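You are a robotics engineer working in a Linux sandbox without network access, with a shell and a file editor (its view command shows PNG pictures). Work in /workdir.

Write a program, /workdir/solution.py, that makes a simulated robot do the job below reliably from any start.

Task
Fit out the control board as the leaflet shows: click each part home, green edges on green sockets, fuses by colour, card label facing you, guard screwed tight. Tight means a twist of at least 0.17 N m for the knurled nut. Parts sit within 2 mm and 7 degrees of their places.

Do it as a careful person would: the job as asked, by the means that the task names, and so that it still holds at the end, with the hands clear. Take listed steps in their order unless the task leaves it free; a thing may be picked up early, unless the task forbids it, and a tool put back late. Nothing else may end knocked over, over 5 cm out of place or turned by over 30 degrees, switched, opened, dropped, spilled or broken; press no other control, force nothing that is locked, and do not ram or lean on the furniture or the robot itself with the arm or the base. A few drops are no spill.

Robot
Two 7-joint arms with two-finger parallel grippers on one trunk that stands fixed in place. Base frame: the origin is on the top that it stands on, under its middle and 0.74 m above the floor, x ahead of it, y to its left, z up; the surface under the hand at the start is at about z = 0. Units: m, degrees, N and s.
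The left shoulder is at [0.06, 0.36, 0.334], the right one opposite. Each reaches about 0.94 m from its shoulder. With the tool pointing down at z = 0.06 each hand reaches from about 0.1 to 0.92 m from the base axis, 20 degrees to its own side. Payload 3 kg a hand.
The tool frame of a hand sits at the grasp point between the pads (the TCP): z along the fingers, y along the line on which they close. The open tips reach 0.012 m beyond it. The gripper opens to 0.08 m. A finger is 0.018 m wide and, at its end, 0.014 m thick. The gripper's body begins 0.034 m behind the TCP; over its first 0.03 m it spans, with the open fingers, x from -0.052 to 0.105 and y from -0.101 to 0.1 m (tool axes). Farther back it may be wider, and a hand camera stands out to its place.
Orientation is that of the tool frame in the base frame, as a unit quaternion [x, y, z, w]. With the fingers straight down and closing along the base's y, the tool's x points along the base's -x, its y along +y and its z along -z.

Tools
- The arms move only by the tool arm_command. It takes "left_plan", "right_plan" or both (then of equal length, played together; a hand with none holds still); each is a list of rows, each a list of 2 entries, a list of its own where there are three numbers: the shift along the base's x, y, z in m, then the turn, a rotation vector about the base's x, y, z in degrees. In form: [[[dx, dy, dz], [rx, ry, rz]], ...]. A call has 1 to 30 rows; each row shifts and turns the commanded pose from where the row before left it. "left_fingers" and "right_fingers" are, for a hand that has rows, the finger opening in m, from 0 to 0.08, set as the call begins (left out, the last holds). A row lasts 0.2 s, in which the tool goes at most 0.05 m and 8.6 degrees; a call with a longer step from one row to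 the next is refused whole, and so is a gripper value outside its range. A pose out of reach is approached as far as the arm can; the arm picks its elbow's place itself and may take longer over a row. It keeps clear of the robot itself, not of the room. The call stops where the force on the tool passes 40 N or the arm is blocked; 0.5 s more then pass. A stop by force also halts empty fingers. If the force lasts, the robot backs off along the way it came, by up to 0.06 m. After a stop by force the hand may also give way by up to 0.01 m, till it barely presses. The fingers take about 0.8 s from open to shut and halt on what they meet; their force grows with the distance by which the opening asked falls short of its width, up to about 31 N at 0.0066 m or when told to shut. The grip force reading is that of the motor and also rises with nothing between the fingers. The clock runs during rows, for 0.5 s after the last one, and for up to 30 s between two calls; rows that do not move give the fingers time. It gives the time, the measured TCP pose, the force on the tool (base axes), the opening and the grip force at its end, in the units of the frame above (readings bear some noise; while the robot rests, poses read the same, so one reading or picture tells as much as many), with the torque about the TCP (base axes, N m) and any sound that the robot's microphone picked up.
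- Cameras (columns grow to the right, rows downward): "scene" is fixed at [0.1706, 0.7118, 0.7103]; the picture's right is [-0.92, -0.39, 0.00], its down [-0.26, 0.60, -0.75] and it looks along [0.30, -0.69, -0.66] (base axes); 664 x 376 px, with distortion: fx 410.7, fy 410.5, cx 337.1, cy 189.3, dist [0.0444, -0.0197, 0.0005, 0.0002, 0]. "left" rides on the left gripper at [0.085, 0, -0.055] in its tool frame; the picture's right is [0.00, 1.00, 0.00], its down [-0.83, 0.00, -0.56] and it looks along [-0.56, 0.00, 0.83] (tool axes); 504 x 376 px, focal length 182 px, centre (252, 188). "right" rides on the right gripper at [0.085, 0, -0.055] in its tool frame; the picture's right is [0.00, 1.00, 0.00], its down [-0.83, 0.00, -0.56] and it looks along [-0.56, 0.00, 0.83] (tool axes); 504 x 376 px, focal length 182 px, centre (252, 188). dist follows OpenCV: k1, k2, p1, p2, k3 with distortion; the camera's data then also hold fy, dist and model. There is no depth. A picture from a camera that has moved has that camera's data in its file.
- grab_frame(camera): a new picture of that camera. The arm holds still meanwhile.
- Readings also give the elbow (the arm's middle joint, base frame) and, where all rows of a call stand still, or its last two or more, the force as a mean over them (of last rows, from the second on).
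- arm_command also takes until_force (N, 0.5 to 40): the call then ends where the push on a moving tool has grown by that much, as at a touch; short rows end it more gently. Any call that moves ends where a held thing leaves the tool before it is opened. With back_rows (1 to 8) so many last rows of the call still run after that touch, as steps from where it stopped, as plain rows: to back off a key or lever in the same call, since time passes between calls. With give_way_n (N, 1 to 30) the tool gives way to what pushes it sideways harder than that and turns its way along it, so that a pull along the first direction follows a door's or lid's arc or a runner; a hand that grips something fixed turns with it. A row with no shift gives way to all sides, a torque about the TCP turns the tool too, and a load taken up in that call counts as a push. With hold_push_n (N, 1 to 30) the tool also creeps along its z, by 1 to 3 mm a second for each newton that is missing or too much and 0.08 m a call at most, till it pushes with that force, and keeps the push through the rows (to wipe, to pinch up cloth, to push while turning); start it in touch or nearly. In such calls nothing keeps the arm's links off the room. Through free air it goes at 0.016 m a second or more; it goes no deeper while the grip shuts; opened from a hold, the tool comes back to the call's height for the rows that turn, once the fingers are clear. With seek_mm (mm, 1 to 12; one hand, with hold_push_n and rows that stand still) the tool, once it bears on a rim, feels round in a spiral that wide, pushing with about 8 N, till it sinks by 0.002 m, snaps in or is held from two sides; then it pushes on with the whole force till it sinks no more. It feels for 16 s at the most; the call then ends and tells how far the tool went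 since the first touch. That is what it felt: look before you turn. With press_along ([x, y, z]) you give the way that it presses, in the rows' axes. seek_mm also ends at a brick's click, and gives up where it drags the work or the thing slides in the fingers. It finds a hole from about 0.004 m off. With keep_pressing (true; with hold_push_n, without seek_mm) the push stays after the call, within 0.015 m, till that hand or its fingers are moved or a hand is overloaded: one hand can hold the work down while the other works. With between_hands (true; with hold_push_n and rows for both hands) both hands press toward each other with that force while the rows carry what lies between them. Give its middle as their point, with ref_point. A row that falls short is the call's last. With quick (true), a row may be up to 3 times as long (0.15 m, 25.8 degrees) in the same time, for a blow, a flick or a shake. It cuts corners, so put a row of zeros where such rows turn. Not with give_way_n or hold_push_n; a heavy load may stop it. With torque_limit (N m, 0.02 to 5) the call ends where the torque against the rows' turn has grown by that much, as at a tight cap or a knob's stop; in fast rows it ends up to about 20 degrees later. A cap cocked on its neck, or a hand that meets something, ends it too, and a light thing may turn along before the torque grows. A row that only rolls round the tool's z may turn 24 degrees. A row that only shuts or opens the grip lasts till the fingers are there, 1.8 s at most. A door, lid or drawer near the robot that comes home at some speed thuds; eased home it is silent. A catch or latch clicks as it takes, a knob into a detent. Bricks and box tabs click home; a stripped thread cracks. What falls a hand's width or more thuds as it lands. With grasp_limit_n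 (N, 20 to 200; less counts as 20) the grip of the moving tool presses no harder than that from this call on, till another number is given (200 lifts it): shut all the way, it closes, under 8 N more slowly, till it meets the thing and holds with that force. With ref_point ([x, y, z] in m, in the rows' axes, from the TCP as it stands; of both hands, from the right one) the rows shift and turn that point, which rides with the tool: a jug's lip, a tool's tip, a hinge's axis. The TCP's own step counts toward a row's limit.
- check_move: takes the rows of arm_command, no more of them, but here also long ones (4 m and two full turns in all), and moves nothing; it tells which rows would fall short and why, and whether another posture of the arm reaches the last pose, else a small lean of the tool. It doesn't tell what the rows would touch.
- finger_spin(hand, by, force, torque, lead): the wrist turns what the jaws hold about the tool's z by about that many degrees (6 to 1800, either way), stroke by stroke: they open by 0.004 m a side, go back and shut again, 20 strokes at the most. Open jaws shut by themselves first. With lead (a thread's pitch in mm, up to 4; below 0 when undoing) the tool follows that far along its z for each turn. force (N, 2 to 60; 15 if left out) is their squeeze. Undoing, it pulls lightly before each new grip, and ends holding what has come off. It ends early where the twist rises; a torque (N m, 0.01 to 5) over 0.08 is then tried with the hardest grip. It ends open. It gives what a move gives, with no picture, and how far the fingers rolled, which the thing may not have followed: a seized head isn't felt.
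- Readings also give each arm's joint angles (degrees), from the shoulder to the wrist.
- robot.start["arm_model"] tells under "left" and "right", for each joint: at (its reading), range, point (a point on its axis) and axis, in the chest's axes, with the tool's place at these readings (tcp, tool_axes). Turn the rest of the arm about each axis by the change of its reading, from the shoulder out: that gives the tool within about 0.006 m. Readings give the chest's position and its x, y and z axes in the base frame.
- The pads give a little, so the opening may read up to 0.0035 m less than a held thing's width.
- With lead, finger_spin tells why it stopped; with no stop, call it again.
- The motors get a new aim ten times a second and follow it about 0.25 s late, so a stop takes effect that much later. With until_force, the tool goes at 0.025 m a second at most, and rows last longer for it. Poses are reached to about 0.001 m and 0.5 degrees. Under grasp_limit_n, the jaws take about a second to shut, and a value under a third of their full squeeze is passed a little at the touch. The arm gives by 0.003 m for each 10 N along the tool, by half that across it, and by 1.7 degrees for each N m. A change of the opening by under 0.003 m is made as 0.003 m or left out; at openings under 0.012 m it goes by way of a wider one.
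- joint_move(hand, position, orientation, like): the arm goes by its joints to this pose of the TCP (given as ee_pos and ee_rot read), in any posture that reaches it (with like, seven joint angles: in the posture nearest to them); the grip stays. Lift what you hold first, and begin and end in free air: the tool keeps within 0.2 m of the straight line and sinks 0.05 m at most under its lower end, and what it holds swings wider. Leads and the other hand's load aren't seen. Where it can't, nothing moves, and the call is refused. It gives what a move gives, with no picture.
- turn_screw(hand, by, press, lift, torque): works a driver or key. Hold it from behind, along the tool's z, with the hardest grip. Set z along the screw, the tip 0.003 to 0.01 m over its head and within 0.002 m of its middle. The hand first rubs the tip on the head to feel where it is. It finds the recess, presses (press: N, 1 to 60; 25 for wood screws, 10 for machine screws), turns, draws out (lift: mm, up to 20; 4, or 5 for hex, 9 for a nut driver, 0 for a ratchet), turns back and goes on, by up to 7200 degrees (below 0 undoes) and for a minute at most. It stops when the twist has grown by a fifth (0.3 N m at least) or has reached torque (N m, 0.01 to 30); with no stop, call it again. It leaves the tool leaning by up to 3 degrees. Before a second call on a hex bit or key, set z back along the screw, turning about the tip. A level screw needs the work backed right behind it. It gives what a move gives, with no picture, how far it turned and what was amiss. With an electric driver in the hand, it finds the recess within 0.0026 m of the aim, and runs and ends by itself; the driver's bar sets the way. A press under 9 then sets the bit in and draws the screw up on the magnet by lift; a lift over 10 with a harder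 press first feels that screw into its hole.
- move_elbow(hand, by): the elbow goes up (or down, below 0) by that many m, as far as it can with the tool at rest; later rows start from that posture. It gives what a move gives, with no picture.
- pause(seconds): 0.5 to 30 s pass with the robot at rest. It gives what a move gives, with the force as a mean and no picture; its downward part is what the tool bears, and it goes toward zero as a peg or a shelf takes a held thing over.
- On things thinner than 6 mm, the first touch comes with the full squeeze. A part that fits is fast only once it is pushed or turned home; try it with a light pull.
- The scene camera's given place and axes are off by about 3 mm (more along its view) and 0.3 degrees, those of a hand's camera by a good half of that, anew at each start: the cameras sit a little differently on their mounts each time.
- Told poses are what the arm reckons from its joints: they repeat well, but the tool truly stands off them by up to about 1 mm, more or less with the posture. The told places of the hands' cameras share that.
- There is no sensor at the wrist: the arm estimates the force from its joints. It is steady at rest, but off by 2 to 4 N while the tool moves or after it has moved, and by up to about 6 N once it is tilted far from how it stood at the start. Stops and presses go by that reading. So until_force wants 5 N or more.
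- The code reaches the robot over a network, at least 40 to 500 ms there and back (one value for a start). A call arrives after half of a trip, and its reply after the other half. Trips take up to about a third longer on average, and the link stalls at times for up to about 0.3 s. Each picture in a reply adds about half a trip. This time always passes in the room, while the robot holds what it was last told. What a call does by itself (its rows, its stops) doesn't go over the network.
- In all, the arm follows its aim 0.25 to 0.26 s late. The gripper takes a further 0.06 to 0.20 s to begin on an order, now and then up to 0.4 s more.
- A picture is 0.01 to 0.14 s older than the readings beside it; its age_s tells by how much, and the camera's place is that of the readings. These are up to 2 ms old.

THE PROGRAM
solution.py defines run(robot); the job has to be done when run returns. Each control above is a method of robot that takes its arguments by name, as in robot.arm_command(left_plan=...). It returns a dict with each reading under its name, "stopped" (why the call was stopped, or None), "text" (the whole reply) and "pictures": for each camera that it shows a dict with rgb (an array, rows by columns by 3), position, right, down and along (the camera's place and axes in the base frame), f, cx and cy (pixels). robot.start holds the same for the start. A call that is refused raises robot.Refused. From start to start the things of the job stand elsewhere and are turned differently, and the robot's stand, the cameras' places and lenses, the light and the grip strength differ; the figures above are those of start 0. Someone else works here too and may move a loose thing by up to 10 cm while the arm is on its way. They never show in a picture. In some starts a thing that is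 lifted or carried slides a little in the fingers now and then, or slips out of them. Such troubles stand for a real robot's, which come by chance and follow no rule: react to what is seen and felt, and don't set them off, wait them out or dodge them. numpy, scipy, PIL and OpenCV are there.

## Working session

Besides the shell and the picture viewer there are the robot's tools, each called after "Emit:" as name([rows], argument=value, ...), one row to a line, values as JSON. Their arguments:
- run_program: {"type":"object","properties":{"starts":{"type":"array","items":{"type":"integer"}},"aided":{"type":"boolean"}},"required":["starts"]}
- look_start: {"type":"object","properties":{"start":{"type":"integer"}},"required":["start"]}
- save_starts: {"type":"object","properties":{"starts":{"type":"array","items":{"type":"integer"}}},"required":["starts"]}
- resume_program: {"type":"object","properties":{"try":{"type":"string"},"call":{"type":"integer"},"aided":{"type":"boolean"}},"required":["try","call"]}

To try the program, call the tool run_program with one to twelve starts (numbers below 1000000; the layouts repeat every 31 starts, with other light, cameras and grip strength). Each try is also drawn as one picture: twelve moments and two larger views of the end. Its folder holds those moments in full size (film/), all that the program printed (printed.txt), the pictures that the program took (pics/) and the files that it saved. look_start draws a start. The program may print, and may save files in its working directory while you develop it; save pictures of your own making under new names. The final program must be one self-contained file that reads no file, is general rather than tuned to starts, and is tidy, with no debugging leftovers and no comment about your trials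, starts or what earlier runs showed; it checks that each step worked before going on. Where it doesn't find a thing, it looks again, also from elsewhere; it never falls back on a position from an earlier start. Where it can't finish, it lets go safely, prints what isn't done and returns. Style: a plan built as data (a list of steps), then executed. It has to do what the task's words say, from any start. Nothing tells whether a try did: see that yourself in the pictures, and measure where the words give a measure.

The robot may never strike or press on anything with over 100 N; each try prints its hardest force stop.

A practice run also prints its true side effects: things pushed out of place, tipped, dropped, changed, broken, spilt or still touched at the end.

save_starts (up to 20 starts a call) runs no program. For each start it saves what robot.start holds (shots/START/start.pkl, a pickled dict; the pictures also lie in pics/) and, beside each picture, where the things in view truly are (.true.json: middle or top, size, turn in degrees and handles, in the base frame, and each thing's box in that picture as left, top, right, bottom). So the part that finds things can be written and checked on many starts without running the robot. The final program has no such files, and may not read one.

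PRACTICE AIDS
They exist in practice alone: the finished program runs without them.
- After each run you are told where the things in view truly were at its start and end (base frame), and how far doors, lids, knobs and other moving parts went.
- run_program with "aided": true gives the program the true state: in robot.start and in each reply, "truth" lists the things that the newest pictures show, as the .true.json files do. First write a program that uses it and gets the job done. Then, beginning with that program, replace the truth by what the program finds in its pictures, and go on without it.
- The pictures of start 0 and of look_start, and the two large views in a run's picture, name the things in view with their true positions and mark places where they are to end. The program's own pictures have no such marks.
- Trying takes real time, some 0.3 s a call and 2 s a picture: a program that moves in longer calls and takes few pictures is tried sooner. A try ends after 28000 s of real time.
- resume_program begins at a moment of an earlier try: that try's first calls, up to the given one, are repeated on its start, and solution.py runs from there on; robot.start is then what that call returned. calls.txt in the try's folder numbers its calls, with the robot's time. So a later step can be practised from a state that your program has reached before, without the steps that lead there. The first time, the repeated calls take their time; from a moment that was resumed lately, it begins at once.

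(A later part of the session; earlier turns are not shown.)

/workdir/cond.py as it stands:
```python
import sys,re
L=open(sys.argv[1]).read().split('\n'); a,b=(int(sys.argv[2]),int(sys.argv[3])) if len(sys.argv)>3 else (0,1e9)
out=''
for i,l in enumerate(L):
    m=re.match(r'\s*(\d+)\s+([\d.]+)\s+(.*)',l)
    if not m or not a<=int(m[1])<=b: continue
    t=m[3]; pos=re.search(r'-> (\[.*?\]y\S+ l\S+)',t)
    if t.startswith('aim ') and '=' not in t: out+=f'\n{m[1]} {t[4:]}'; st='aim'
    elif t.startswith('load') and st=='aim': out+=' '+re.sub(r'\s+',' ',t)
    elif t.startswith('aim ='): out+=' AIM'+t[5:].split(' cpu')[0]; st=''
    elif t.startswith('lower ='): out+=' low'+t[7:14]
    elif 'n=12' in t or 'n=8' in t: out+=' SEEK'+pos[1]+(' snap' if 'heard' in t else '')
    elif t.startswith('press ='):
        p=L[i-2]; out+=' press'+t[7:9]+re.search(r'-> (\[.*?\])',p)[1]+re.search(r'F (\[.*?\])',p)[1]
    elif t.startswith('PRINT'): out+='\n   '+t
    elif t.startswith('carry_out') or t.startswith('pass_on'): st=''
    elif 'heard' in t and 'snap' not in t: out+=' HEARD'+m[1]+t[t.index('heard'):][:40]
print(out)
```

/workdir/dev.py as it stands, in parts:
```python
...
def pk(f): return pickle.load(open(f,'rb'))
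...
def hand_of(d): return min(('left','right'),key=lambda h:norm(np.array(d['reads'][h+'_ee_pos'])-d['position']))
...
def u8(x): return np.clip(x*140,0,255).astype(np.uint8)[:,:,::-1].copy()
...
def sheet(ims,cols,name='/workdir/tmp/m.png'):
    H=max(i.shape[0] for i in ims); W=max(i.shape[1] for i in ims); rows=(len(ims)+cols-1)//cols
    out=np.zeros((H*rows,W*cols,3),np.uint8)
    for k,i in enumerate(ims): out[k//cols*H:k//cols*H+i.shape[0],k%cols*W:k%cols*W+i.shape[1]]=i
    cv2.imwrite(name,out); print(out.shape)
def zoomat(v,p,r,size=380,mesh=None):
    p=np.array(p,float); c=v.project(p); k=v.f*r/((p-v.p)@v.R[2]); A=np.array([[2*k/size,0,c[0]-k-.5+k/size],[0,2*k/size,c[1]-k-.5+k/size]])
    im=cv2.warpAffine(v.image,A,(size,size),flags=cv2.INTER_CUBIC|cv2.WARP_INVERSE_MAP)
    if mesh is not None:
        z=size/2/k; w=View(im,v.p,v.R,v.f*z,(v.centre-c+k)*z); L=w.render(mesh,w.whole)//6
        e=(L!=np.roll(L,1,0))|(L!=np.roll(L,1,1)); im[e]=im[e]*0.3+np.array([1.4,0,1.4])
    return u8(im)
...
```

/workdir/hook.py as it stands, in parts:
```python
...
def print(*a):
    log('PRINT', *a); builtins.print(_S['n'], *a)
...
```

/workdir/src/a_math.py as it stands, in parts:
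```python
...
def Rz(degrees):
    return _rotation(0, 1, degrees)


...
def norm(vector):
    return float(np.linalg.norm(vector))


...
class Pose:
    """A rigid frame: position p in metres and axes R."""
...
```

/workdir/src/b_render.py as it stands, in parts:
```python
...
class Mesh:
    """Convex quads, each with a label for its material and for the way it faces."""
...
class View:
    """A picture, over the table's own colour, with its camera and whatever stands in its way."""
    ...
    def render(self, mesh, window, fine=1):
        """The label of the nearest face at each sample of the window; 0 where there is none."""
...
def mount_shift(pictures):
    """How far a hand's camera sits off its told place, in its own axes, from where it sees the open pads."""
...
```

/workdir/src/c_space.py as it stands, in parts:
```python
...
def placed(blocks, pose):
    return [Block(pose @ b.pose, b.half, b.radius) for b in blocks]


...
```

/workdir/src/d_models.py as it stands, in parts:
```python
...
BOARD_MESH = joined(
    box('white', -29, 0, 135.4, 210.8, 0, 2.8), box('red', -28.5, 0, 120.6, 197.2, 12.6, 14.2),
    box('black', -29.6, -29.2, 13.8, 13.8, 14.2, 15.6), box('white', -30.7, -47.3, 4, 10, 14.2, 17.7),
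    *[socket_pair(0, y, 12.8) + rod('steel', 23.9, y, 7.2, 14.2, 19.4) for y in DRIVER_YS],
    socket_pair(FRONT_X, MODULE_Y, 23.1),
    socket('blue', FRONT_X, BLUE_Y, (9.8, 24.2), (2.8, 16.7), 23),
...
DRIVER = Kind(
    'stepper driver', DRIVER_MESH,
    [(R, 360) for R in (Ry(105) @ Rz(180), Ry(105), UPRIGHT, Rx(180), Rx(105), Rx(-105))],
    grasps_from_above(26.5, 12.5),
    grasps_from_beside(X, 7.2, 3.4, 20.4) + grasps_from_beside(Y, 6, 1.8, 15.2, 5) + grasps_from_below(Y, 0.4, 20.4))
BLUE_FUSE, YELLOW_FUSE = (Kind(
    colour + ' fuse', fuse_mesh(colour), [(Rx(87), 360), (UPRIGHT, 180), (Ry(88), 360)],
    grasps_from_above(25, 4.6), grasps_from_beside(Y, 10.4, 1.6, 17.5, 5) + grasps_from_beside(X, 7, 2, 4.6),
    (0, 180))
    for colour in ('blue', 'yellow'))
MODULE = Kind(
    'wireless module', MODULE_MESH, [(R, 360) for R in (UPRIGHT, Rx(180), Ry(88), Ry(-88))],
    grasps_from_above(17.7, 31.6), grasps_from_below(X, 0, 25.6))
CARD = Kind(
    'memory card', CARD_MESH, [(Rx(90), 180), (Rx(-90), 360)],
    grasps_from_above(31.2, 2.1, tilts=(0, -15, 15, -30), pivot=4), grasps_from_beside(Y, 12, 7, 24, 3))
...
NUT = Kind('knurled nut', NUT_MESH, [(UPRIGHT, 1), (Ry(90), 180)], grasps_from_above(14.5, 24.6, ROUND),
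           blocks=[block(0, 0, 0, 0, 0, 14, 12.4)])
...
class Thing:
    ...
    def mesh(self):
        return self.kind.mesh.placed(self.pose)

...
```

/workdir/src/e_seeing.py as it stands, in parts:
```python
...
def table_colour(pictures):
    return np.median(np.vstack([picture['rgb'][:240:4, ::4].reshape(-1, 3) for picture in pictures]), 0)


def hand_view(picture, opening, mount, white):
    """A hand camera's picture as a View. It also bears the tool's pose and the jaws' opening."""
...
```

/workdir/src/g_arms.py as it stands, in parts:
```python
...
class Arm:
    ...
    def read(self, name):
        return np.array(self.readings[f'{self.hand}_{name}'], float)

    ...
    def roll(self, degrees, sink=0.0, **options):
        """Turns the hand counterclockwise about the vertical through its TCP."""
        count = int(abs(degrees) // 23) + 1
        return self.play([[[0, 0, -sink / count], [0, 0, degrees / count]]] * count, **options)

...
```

```bash
cd /workdir; grep -n "TRUTH\|load \[" runs/021_start26/log.txt | awk '{$1="";$3="";print}' | cut -c1-120 | head -75; ls runs/021_start26 | head -50 | tr '\n' ' '
```

```text
 33  TRUTH stepper driver [0.434, 0.12, 0.008] -57.0 105 err [-0.0 0.2 -0.1]
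 40  load [0.2 -0.1 -0.1] [-0. 0.4 0. ] s0.50
 40  TRUTH stepper driver [0.44, 0.25, 0.12] 90.0 45 err [0.3 0.5 -0.1]
 44  TRUTH stepper driver [0.441, 0.25, 0.12] 90.0 45 err [0.2 -0.1 0.7]
 56  load [0.3 0.3 -0.5] [0. 0. 0.] s0.71
 56  TRUTH stepper driver [0.344, -0.016, 0.054] -90.0 2 err [-0.1 -0.6 1.1]
 71  load [0.0 0.2 -1.2] [0. 1.7 0. ] s0.73
 71  TRUTH stepper driver [0.344, -0.016, 0.054] -90.0 0 err [-0.2 0.4 1.0]
 84  TRUTH stepper driver [0.462, 0.248, 0.008] -145.0 105 err [0.3 -1.1 0.2]
 91  load [0.6 0.2 0.8] [-0. 1.7 0. ] s0.66
 91  TRUTH stepper driver [0.44, -0.248, 0.118] -89.0 46 err [-0.2 -1.3 0.4]
 95  TRUTH stepper driver [0.44, -0.249, 0.118] -89.0 46 err [0.5 0.1 0.7]
 105  load [2.0 -0.1 -1.1] [0. 1.9 0. ] s0.54
 105  TRUTH stepper driver [0.345, 0.013, 0.053] -90.0 1 err [-0.2 0.8 1.6]
 122  load [2.3 -0.1 -2.3] [0. 2. 0.] s0.53
 122  TRUTH stepper driver [0.345, 0.011, 0.054] -90.0 0 err [-0.1 1.2 1.5]
 140  TRUTH stepper driver [0.371, 0.203, 0.008] 105.0 105 err [-0.5 0.5 -0.1]
 147  load [-0.4 0.2 0.5] [ 0. 1.3 -0. ] s0.65
 147  TRUTH stepper driver [0.44, -0.249, 0.119] -90.0 45 err [-0.4 -0.1 0.6]
 151  TRUTH stepper driver [0.44, -0.249, 0.119] -90.0 45 err [0.7 0.3 0.5]
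 161  load [1.0 -0.1 -0.1] [ 1.5 0. 180. ] s0.68
 161  TRUTH stepper driver [0.345, 0.041, 0.053] 90.0 1 err [-0.7 -1.1 1.0]
 176  load [0.7 0.0 -1.9] [ 3.1 0. 180. ] s0.68
 176  TRUTH stepper driver [0.344, 0.042, 0.055] 90.0 0 err [0.4 -0.1 0.2]
 191  load [1.1 -0.0 -2.9] [ 4.1 0. 180. ] s0.68
 191  TRUTH stepper driver [0.345, 0.042, 0.054] 90.0 0 err [-0.5 -1.2 1.0]
 215  TRUTH stepper driver [0.44, 0.04, 0.012] -120.0 0 err [0.3 -1.3 -0.0]
 218  TRUTH stepper driver [0.44, 0.04, 0.012] -120.0 0 err [-0.6 0.7 0.2]
 225  load [2.1 0.2 -1.9] [-0. -1.5 -0. ] s0.78
 225  TRUTH stepper driver [0.344, 0.04, 0.054] -90.0 0 err [-0.0 -1.7 1.8]
 242  load [2.1 0.2 -2.0] [ 0. 0.4 -0. ] s0.74
 242  TRUTH stepper driver [0.345, 0.042, 0.053] -90.0 1 err [-0.4 -0.8 1.1]
 257  load [2.7 0.2 -2.2] [ 0. 2.7 -0. ] s0.76
 257  TRUTH stepper driver [0.345, 0.042, 0.054] -90.0 0 err [-0.2 -1.5 0.9]
 282  TRUTH stepper driver [0.44, 0.041, 0.012] -60.0 0 err [-1.2 0.3 -0.0]
 289  load [-0.3 0.3 -0.5] [ 0. -2.4 0. ] s0.76
 289  TRUTH stepper driver [0.344, 0.04, 0.054] -90.0 0 err [0.3 0.4 -0.0]
 302  TRUTH stepper driver [0.43, -0.015, 0.008] -15.0 105 err [0.1 0.7 -1.2]
 309  load [0.3 -0.1 -0.4] [ 0. -0.2 0. ] s0.49
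 309  TRUTH stepper driver [0.44, 0.25, 0.119] 89.0 45 err [-0.0 1.0 -0.1]
 313  TRUTH stepper driver [0.44, 0.251, 0.119] 90.0 45 err [0.8 -0.4 -0.0]
 325  load [0.9 0.2 -1.1] [ 0. -2.6 0. ] s0.69
 325  TRUTH stepper driver [0.344, 0.068, 0.054] -90.0 1 err [0.0 -0.5 0.6]
 337  TRUTH stepper driver [0.314, 0.25, 0.008] 105.0 105 err [-1.1 0.8 -0.2]
 344  load [0.4 0.2 -0.3] [-0. 1.3 -0. ] s0.67
 344  TRUTH stepper driver [0.441, -0.25, 0.119] -90.0 45 err [-0.4 -0.6 -0.5]
 348  TRUTH stepper driver [0.441, -0.25, 0.119] -90.0 45 err [0.1 0.7 -0.0]
 358  load [0.4 -0.1 -0.6] [ 0. -0.3 0. ] s0.45
 358  TRUTH stepper driver [0.345, 0.096, 0.053] -90.0 1 err [-0.5 1.1 1.4]
 367  TRUTH fuse [0.246, -0.16, 0.002] 19.0 87 err [0.5 0.5 0.3]
 375  load [-0.0 -0.1 0.4] [ 0. 0.4 -0. ] s0.64
 375  TRUTH fuse [0.44, -0.229, 0.119] 0.0 47 err [0.0 -0.2 1.4]
 378  TRUTH fuse [0.44, -0.229, 0.12] 0.0 47 err [-0.5 -0.2 0.8]
 390  load [-0.3 -0.1 1.9] [0. 0.5 0. ] s0.51
 390  TRUTH fuse [0.286, 0.113, 0.051] 90.0 3 err [-0.7 0.9 -0.7]
 406  TRUTH fuse [0.283, -0.089, 0.002] 60.0 87 err [0.4 0.9 0.2]
 470  TRUTH fuse [0.279, -0.088, 0.002] 60.0 87 err [0.6 0.3 -0.0]
 534  TRUTH fuse [0.27, -0.092, 0.002] 82.0 87 err [-0.3 -0.8 0.3]
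 548  TRUTH fuse [0.32, -0.14, 0.002] -159.0 87 err [-1.4 -0.5 0.1]
 557  load [0.3 -0.1 -0.3] [ 0. 0.3 -0. ] s0.68
 557  TRUTH fuse [0.44, -0.229, 0.119] 0.0 47 err [-0.2 1.1 0.3]
 560  TRUTH fuse [0.44, -0.229, 0.119] 0.0 47 err [1.4 1.0 0.4]
 572  load [0.7 -0.1 0.3] [0. 0.9 0. ] s0.68
 572  TRUTH fuse [0.285, 0.078, 0.052] 90.0 1 err [0.5 1.1 -0.2]
 585  TRUTH wireless module [0.268, 0.283, 0.007] -171.0 0 err [-0.4 1.0 0.8]
 592  load [0.1 0.1 1.2] [ 0. -0.9 0. ] s0.56
 592  TRUTH wireless module [0.286, 0.032, 0.048] -90.0 0 err [-0.5 0.4 -0.0]
 610  TRUTH memory card [0.139, -0.117, 0.021] -89.0 0 err [0.1 -1.9 -0.4]
 617  load [0.8 -0.0 -0.3] [-0. 0.1 0. ] s0.67
 617  TRUTH memory card [0.286, -0.02, 0.064] -90.0 0 err [-0.2 -0.8 -0.1]
 632  TRUTH driver guard [0.427, -0.151, 0.005] -78.0 0 err [0.7 -0.1 -0.2]
 639  load [-0.3 0.2 -0.2] [-0. 0.3 0. ] s0.38
 639  TRUTH driver guard [0.345, 0.04, 0.086] -90.0 0 err [-0.1 0.2 0.5]
 648  TRUTH knurled nut [0.411, -0.29, 0.007] 150.0 0 err [0.7 1.4 -0.7]
 656  load [0.0 0.0 0.0] [0. 0. 0.] s1.00
calls.txt film film.png log.txt p0005.pkl p0008.pkl p0011.pkl p0014.pkl p0019.pkl p0022.pkl p0025.pkl p0028.pkl p0033.pkl p0040.pkl p0044.pkl p0056.pkl p0071.pkl p0084.pkl p0091.pkl p0095.pkl p0105.pkl p0122.pkl p0140.pkl p0147.pkl p0151.pkl p0161.pkl p0176.pkl p0191.pkl p0215.pkl p0218.pkl p0225.pkl p0242.pkl p0257.pkl p0282.pkl p0289.pkl p0302.pkl p0309.pkl p0313.pkl p0325.pkl p0337.pkl p0344.pkl p0348.pkl p0358.pkl p0367.pkl p0375.pkl p0378.pkl p0390.pkl p0406.pkl p0417.pkl p0420.pkl 
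```

```bash
cd /workdir; python cond.py runs/021_start2/log.txt | cut -c1-200 | grep -v "driver [EYZX]" ; python cond.py runs/021_start29/log.txt| cut -c1-200; awk '$1>=868 && $1<=892' runs/021_start2/log.txt | cut -c1-200
```

```text
753 right blue fuse load [0.9 -0.3 1.5] [0. 0.8 0. ] s0.56 AIM [283.8 64.0 42.6]y90 l1,0 low 0.0048 SEEK[285.1 63.5 42.2]y90 l1,1 snap
788 right yellow fuse load [-0.3 -0.3 2.3] [0. 0.5 0. ] s0.68 AIM [284.1 28.8 43.5]y90 l1,0 low 0.0045 SEEK[282.9 29.0 45.7]y90 l-0,-1 press T[284.3 29.3 42.4][1.3, -7.0, 18.5]
809 right wireless module load [0.3 0.1 -0.2] [-0. -0.5 -0. ] s0.58 AIM [284.3 -16.4 33.5]y90 l-0,-0 low 0.0064 SEEK[284.7 -17.8 37.5]y90 l0,-0 press T[284.9 -17.7 35.9][-0.1, -4.6, 13.4]
   PRINT memory card: the left hand does not get to [ 0.28 -0.32  0.1 ]
844 left memory card load [-0.1 0.1 0.8] [-0. -0.1 -0. ] s0.41 AIM [284.5 -72.1 47.4]y90 l-0,-0 low 0.0111 SEEK[284.9 -70.0 45.2]y90 l-0,-0 snap
864 right guard load [0.1 0.1 -0.8] [-0. 0.4 0. ] s0.50 AIM [343.0 -8.7 59.5]y90 l0,0 low 0.0002
882 left right nut load [-4.7 0.0 1.1] [ 0. 0.3 -0. ] s0.21 AIM [338.7 -94.2 72.3]y0 l0,-0 low 0.0044
892 left right nut load [-8.8 0.1 3.1] [-0. -0.9 -0. ] s0.28 AIM [335.0 -93.9 74.4]y0 l-0,1 low 0.0024
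903 left right nut load [-12.1 0.1 4.2] [-0. -2.3 -0. ] s0.27 AIM [332.3 -94.3 75.8]y0 l-0,2 low 0.0006
   PRINT right nut: the nut does not take on its stud
935 left right nut load [-3.3 0.0 -0.1] [ 0. 0.3 -0. ] s0.23 AIM [340.2 -94.2 71.5]y0 l0,-0 low 0.0042
945 left right nut load [-8.0 0.0 2.0] [-0. -2.5 -0. ] s0.28 AIM [336.3 -94.1 74.0]y0 l-0,2 low 0.0016
955 left right nut load [-10.7 0.2 3.6] [-0. -3.4 -0. ] s0.28 AIM [334.0 -94.0 75.9]y0 l-0,3 low -0.001
   PRINT right nut: the nut does not take on its stud
986 left right nut load [-4.2 0.1 1.1] [ 0. -1.2 0. ] s0.22 AIM [339.5 -94.0 72.9]y0 l-0,1 low 0.0037
996 left right nut load [-7.5 0.1 2.9] [ 0. -2.9 0. ] s0.29 AIM [336.9 -94.2 74.9]y0 l-0,3 low 0.0012
1007 left right nut load [-9.4 0.2 3.6] [ 0. -6.1 -0. ] s0.37 AIM [336.1 -94.0 76.3]y0 l-0,6 low -0.000
   PRINT right nut: the nut does not take on its stud
1039 left right nut load [-4.4 0.0 1.4] [ 0. -1.7 0. ] s0.21 AIM [339.6 -94.0 73.5]y0 l-0,2 low 0.0030
1049 left right nut load [-7.8 0.2 3.7] [ 0. -2.1 -0. ] s0.33 AIM [336.6 -94.2 75.6]y0 l-0,2 low 0.0009
1060 left right nut load [-9.9 0.2 4.6] [ 0. -3.9 -0. ] s0.34 AIM [335.0 -93.9 76.9]y0 l-0,4 low -0.001
   PRINT right nut: the nut does not take on its stud
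1092 left right nut load [-3.4 0.0 0.5] [-0. -0. -0.] s0.23 AIM [340.1 -94.0 72.2]y0 l-0,0 low 0.0040
1102 left right nut load [-8.1 0.1 2.6] [-0. -3.3 0. ] s0.28 AIM [336.3 -94.1 74.7]y0 l-0,3 low 0.0009
1112 left right nut load [-9.7 0.2 3.6] [-0. -4.9 0. ] s0.36 AIM [335.4 -94.4 76.1]y0 l-0,5 low -0.001
   PRINT right nut: the nut does not take on its stud
1143 left right nut load [-3.9 0.1 0.7] [ 0. -0.1 -0. ] s0.25 AIM [339.8 -94.0 72.4]y0 l-0,0 low 0.0034
1153 left right nut load [-8.5 0.1 2.7] [ 0. -3.4 -0. ] s0.31 AIM [335.9 -94.1 74.8]y0 l-0,3 low -0.002
1163 left right nut load [-10.6 0.2 4.4] [ 0. -3.1 -0. ] s0.37 AIM [333.9 -94.1 76.6]y0 l-0,3 low -0.002
   PRINT right nut: the nut does not take on its stud
   PRINT Not done: right nut, left nut

58 left driver E1 load [1.7 0.1 0.1] [ 0. -0. 0.] s0.53 AIM [343.9 -68.3 43.3]y-90 l0,-0 low 0.0005 press T[343.0 -68.8 42.4][-5.0, 6.9, 18.0]
95 left driver E0 load [-0.4 0.2 0.4] [ 0. -0.1 0. ] s0.37 AIM [343.7 -37.9 43.6]y-90 l0,-0 low 0.0047 SEEK[342.7 -37.1 45.3]y-90 l-1,-0 press T[342.9 -37.2 44.2][-2.4, 4.8, 15.4]
   PRINT driver Z: the stepper driver is no longer where it was
189 right driver Z load [1.1 0.1 1.1] [0. 0.9 0. ] s0.56 AIM [343.1 -8.3 43.7]y90 l1,0 low 0.0017 press T[343.2 -8.7 44.4][-3.5, -5.4, 21.4]
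223 left driver Y load [-1.1 0.1 1.4] [0. 0.9 0. ] s0.37 AIM [343.9 19.2 45.0]y-90 l-1,0 low 0.0012 press T[343.1 19.0 44.9][-6.6, 4.5, 19.2]
   PRINT driver X: no stepper driver is found within reach
   PRINT driver X: no stepper driver is found within reach
   PRINT driver X: the left hand does not get to [0.44 0.42 0.29]
   PRINT driver X: no stepper driver is found within reach
   PRINT driver X: the left hand does not get to [0.44 0.42 0.29]
   PRINT driver X: no stepper driver is found within reach
   PRINT Not done: driver X, blue fuse, yellow fuse, wireless module, memory card, guard, right nut, left nut
 868 1597.4     . r arm_c 3  -> [343.5 -8.4 80.5]y90 l0,0 F [0.4, -2.4, 0.3] T -0.04 op 0.0372 24.0 q 24 16 24 146 -18 20 -27  ['stops so far: 9, the hardest at 74 N']
 869 1598.2     . r arm_c 1  -> [343.6 -8.6 79.2]y90 l0,0 F [0.1, -1.6, 0.3] T -0.07 op 0.0372 24.1 q 24 16 24 146 -18 20 -26  ['stops so far: 9, the hardest at 74 N']
 870 1600.9     . r arm_c 9 force=6 -> [343.0 -8.9 59.7]y90 l0,0 F [-0.3, -1.4, -0.2] T 0.04 op 0.0372 23.8 q 26 19 21 145 -22 18 -24 stopped in row 9 (right hand): the force on the tool changed by as
 870 1600.9    lower = 0.0002 cpu 0.0
 870 1600.9    leave right guard
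 871 1602.4     . r arm_c 1 fingers=0.0456 -> [343.0 -8.9 59.7]y90 l0,-0 F [0.1, -1.8, 0.1] T 0.07 op 0.0452 0.2 q 26 19 21 145 -22 18 -23  ['stops so far: 9, the hardest at 74 N']
 872 1603.9     . r arm_c 4  -> [343.1 -9.1 110.0]y90 l0,0 F [0.4, -1.5, -1.2] T -0.11 op 0.0452 0.1 q 21 10 28 147 -11 24 -31  ['stops so far: 9, the hardest at 74 N']
 872 1603.9  carry_out = True cpu 3.9
 872 1603.9  carry_out right nut .
 872 1603.9   fetch right nut
 872 1603.9    best_way right nut
 872 1603.9    best_way = Way(125 left knurled nut[225.9 -174.6 6.5]h1 up[0. 0. 1.] s0.83 w24.6 meet None aside None) cpu 0.7
 872 1603.9    take left knurled nut[225.9 -174.6 6.5]h1 up[0. 0. 1.] s0.83 .
 872 1603.9     travel right [240.0 -710.0 330.0]y-60 l0,-0
 874 1611.4      . r arm_c 28  -> [239.9 -710.1 330.2]y-60 l-0,-0 F [0.4, -0.4, -0.8] T 0.08 op 0.0452 0.0 q -49 -28 -13 146 -7 61 3  ['stops so far: 9, the hardest at 74 N']
 874 1611.4     travel left [225.9 -174.6 74.0]y1 l0,-0 0.0366 .
 876 1618.8      . l arm_c 30 fingers=0.0366 -> [383.5 -117.9 399.4]y8 l0,-0 F [0.9, -3.1, 0.8] T -0.22 op 0.0368 0.0 q -21 28 91 104 -29 78 84  ['stops so far: 9, the hardest at 74 N']
 877 1622.5      . l arm_c 15 fingers=0.0366 -> [225.1 -175.0 74.5]y1 l-0,0 F [1.3, -3.4, -0.4] T -0.19 op 0.0368 0.0 q 20 44 53 121 -53 43 109  ['stops so far: 9, the hardest at 74 N']
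 877 1622.5     look_again left knurled nut[225.9 -174.6 6.5]h1 up[0. 0. 1.] s0.83
 878 1622.5      . pic left
 878 1622.5     look_again = knurled nut[226.0 -175.0 7.0]h2 up[0. 0. 1.] s0.39 cpu 0.4
 878 1622.5       TRUTH knurled nut [0.226, -0.175, 0.007] 178.0 0 err [-0.0 0.0 -0.0]
 879 1624.3     . l arm_c 3  -> [226.7 -174.2 39.5]y2 l0,0 F [0.3, -1.8, 0.1] T -0.33 op 0.0368 0.1 q 23 47 48 119 -57 40 111  ['stops so far: 9, the hardest at 74 N']
 879 1624.3     reach_in left [226.0 -175.0 14.5]y2 l0,-0 knurled nut[226.0 -175.0 7.0]h2 up[0. 0. 1.] s0.39
 880 1627.1      . l arm_c 11 force=6 -> [225.1 -176.0 14.1]y2 l0,-0 F [2.0, -2.3, 0.7] T -0.1 op 0.0368 0.1 q 26 50 45 118 -59 39 112  ['stops so far: 9, the hardest at 74 N']
 881 1628.2     . l arm_c 1 fingers=0.0 -> [225.2 -175.9 14.0]y2 l0,-0 F [1.2, -2.0, 0.9] T -0.03 op 0.0244 24.6 q 25 50 45 118 -60 40 113  ['stops so far: 9, the hardest at 74 N']
 882 1630.8     . l arm_c 9  -> [225.0 -175.1 90.9]y2 l0,-0 F [1.4, -2.7, -0.7] T -0.09 op 0.0244 24.3 q 18 42 55 121 -52 44 109  ['stops so far: 9, the hardest at 74 N']
 882 1630.8    take = True cpu 1.6
 882 1630.8   fetch = left cpu 2.3
 882 1630.8   screw_on left right nut
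 882 1630.8    aim left right nut
 882 1630.8     travel left [343.8 -94.6 96.2]y0 l0,-0
 884 1633.7      . l arm_c 7  -> [343.5 -94.8 96.4]y-0 l0,0 F [1.3, -2.8, 0.7] T -0.19 op 0.0244 24.1 q -0 39 57 126 -51 42 92  ['stops so far: 9, the hardest at 74 N']
 885 1633.7     . pic left
 885 1633.7     inspect_load left . .
 885 1633.7       load [-4.7 0.0 1.1] [ 0.   0.3 -0. ] s0.21
 885 1633.7       TRUTH knurled nut [0.344, -0.095, 0.089] 177.0 1 err [4.2 0.2 -1.2]
 885 1633.7    aim = [338.7 -94.2 72.3]y0 l0,-0 cpu 1.5
 885 1633.7    lower left [338.7 -94.2 72.3]y0 l0,-0 right nut
 886 1635.6     . l arm_c 2  -> [338.7 -94.6 82.3]y0 l0,-0 F [0.3, -2.7, 1.4] T -0.17 op 0.0244 23.7 q 2 39 54 127 -53 41 94  ['stops so far: 9, the hardest at 74 N']
 887 1636.5     . l arm_c 1  -> [339.0 -94.3 82.4]y-0 l-0,-0 F [-0.1, -3.5, 0.0] T -0.22 op 0.0244 24.0 q 2 39 54 127 -53 40 94  ['stops so far: 9, the hardest at 74 N']
 888 1637.9     . l arm_c 5 force=6 -> [338.7 -94.0 76.7]y-0 l-0,-0 F [0.7, -1.1, 1.5] T -0.09 op 0.0244 24.3 q 2 40 53 127 -53 40 94 stopped in row 4 (left hand): the force on the tool changed by as 
 888 1637.9    lower = 0.0044 cpu 0.0
 888 1637.9    start_thread left 240
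 889 1644.7     . l arm_c 30  -> [347.0 -97.2 76.7]y135 l0,0 F [1.2, -0.9, -0.8] T -0.31 op 0.0244 24.3 q -12 63 71 122 -75 61 -122  ['stops so far: 9, the hardest at 74 N']
 890 1645.7     . l arm_c 2  -> [345.7 -98.1 76.8]y120 l0,-0 F [0.8, -2.3, 0.1] T -0.03 op 0.0244 23.7 q -12 64 72 122 -76 62 -137  ['stops so far: 9, the hardest at 74 N']
 891 1647.0     . l arm_c 3  -> [345.5 -97.9 80.2]y120 l0,-0 F [1.6, -3.2, -1.2] T 0.01 op 0.0244 24.0 q -12 64 72 123 -75 62 -137  ['stops so far: 9, the hardest at 74 N']
 891 1647.0    start_thread = False cpu 0.0
 892 1648.6    . l arm_c 5  -> [345.8 -98.0 101.0]y120 l0,-0 F [2.0, -1.9, -0.3] T -0.28 op 0.0244 24.0 q -13 63 75 123 -73 64 -138  ['stops so far: 9, the hardest at 74 N']
 892 1648.6    aim left right nut
 892 1648.6     travel left [339.0 -94.6 97.3]y0 l0,-0
```

```bash
cd /workdir; cat >> dev.py <<'E'
_RM={}
def rv(run,n):
    """view of picture n of a run, with calibration from its first survey"""
    run=glob.glob(f'/workdir/runs/{run}')[0]; d=pk(f'{run}/p{n:04d}.pkl'); h=hand_of(d)
    if (run,h) not in _RM:
        P=[p for p in map(pk,sorted(glob.glob(run+'/p[0-9]*.pkl'))[:8]) if hand_of(p)==h]; _RM[run,h]=mount_shift(P),table_colour(P)
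    v=hand_view(d,d['reads'][h+'_opening'],*_RM[run,h]); v.truth=d['truth']; v.hand=h; v.reads=d['reads']; return v
def near_truth(v,p): return min(v.truth,key=lambda t:norm(np.array(t['centre'])-p))
E
cat > tmp/a.py <<'E'
exec(open('/workdir/dev.py').read())
ims=[]
for run,n in (('021_start2',878),('021_start2',885),('021_start26',656),('021_start26',733)):
    try: v=rv(run,n)
    except Exception as e: print(e); continue
    p=v.tool@np.array([0,0,.0075]) if n!=878 else np.array([.226,-.175,.007])
    m=NUT.mesh.placed(Pose(p-[0,0,.007]))
    ims+=[zoomat(v,p,.03,380),zoomat(v,p,.03,380,m)]; print(near_truth(v,p))
sheet(ims,4)
E
ls runs/021_start26/p07*; python tmp/a.py
```

```text
runs/021_start26/p0726.pkl
runs/021_start26/p0734.pkl
{'name': 'knurled nut', 'centre': [0.226, -0.175, 0.007], 'size': [0.025, 0.025, 0.014], 'yaw': 178.0, 'tilt': 0, 'foot_top_z': [0.0, 0.014]}
{'name': 'knurled nut', 'centre': [0.344, -0.095, 0.089], 'size': [0.025, 0.025, 0.014], 'yaw': 177.0, 'tilt': 1, 'foot_top_z': [0.082, 0.097]}
{'name': 'knurled nut', 'centre': [0.344, -0.045, 0.088], 'size': [0.025, 0.025, 0.014], 'yaw': 144.0, 'tilt': 0, 'foot_top_z': [0.081, 0.095]}
[Errno 2] No such file or directory: '/workdir/runs/021_start26/p0733.pkl'
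(760, 1520, 3)
```

View /workdir/tmp/m.png

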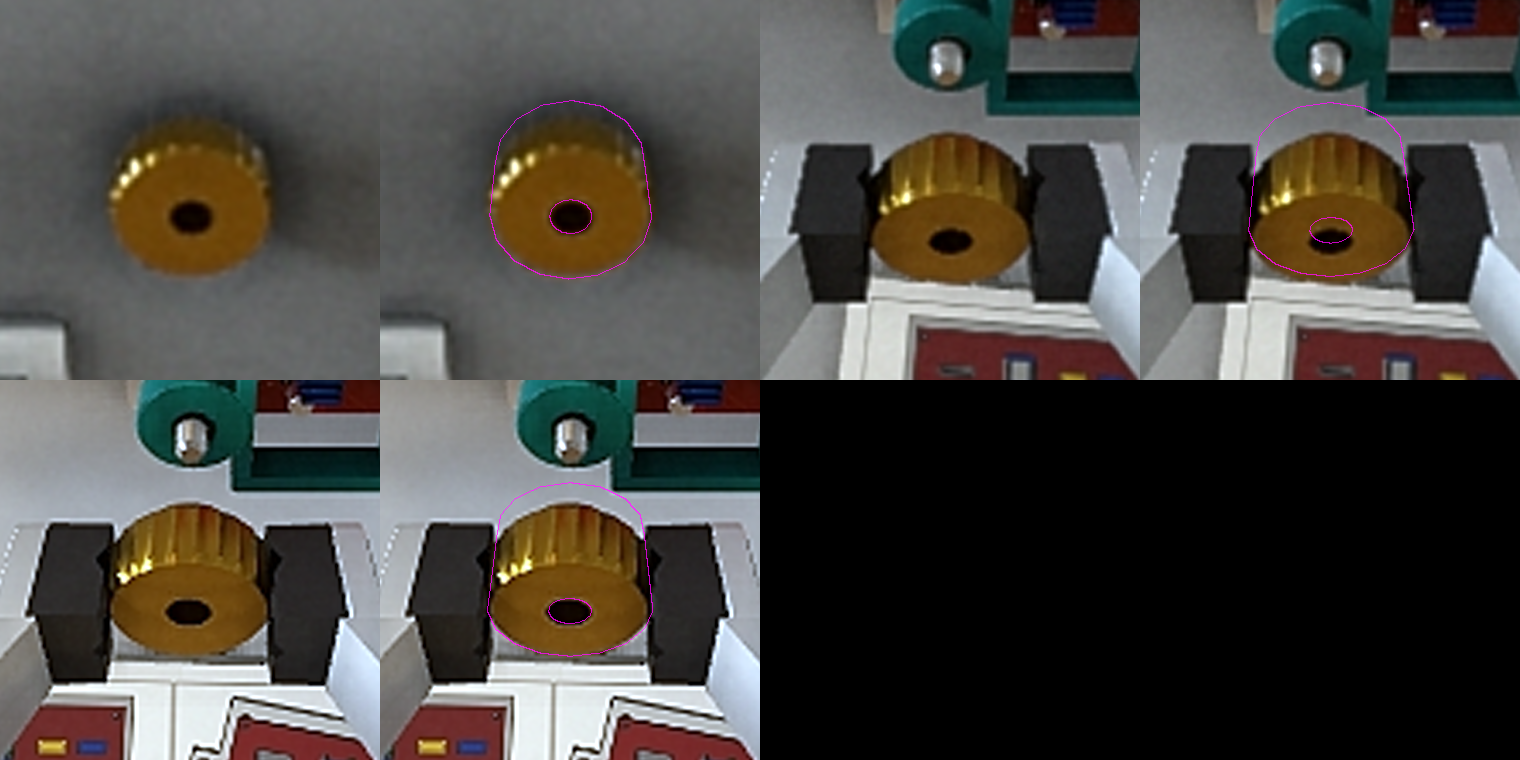

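```bash
cd /workdir; cat > tmp/a.py <<'E'
exec(open('/workdir/dev.py').read())
ims=[]
for run,n,k,r in (('021_start26',289,DRIVER,.022),('021_start26',572,YELLOW_FUSE,.02),('021_start26',592,MODULE,.028),('021_start26',617,CARD,.028)):
    v=rv(run,n); t=near_truth(v,v.tool@np.array([0,0,.012]))
    R=Rz(t['yaw']); m=k.mesh.placed(Pose(np.array(t['centre'])-R@k.middle,R))
    ims+=[zoomat(v,t['centre'],r,380),zoomat(v,t['centre'],r,380,m)]; print(t)
sheet(ims,4)
E
python tmp/a.py
```

```text
{'name': 'stepper driver', 'centre': [0.344, 0.04, 0.054], 'size': [0.015, 0.02, 0.024], 'yaw': -90.0, 'tilt': 0, 'foot_top_z': [0.042, 0.066]}
{'name': 'fuse', 'centre': [0.285, 0.078, 0.052], 'size': [0.019, 0.005, 0.02], 'yaw': 90.0, 'tilt': 1, 'foot_top_z': [0.042, 0.062]}
{'name': 'wireless module', 'centre': [0.286, 0.032, 0.048], 'size': [0.026, 0.032, 0.014], 'yaw': -90.0, 'tilt': 0, 'foot_top_z': [0.041, 0.055]}
{'name': 'memory card', 'centre': [0.286, -0.02, 0.064], 'size': [0.024, 0.002, 0.032], 'yaw': -90.0, 'tilt': 0, 'foot_top_z': [0.048, 0.08]}
(760, 1520, 3)
```

View /workdir/tmp/m.png

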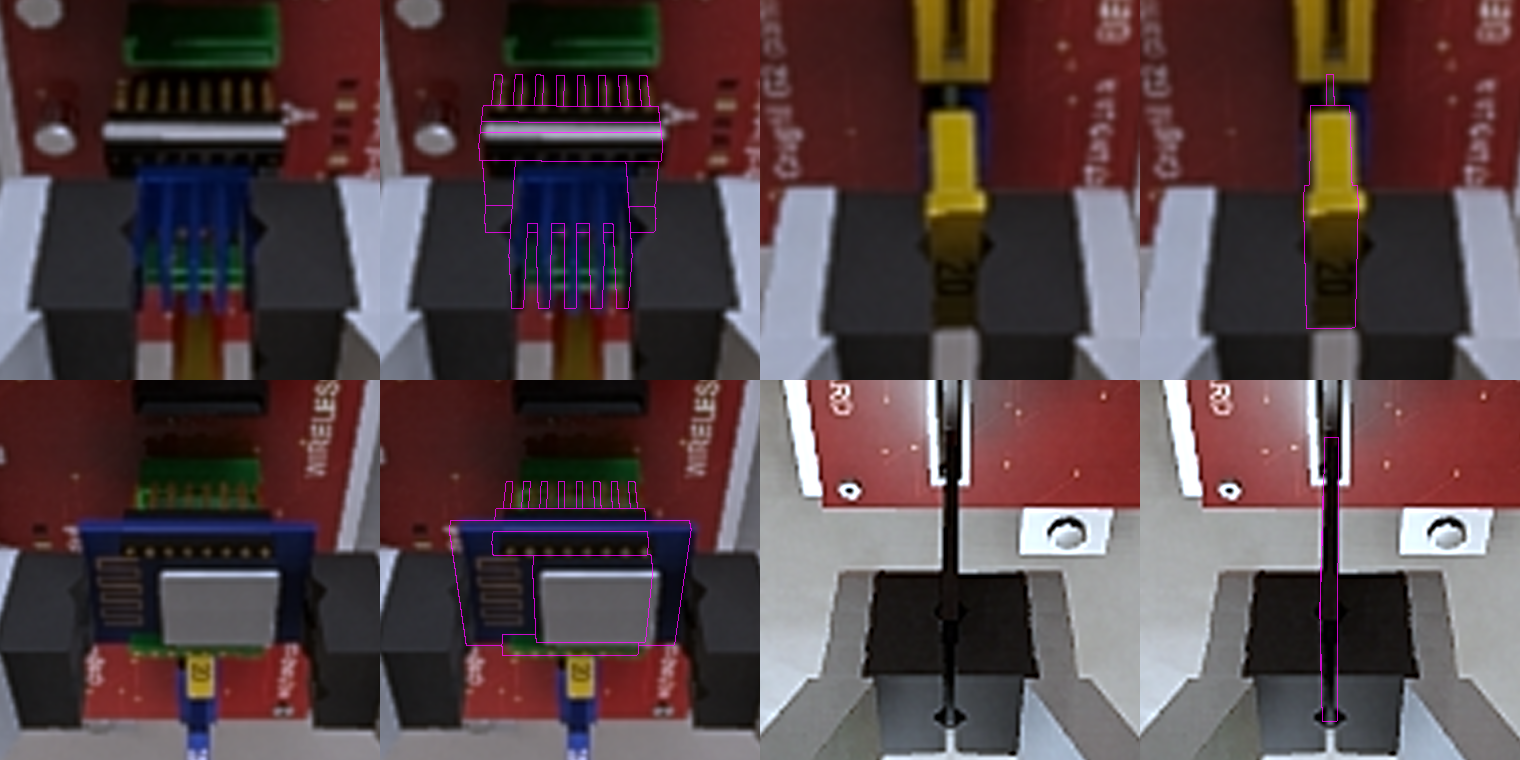

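```bash
cd /workdir; cat > tmp/a.py <<'E'
exec(open('/workdir/dev.py').read())
v=rv('021_start26',56)
B=Pose((.343,.040,0))
im=cv2.resize(v.image,None,fx=3,fy=3,interpolation=cv2.INTER_CUBIC)
w=View(im,v.p,v.R,v.f*3,v.centre*3); m=BOARD_MESH.placed(B); m=Mesh((m.quads-B.p)*[1/1.011,1/1.011,1]+B.p,m.labels)
L=w.render(m,w.whole)//6; e=(L!=np.roll(L,1,0))|(L!=np.roll(L,1,1)); o=im.copy(); o[e]=o[e]*.5+np.array([0,.9,.9])
cv2.imwrite('tmp/m.png',np.hstack([u8(im)[:900,380:1130],u8(o)[:900,380:1130]]))
E
python tmp/a.py
```

```text
(no output)
```

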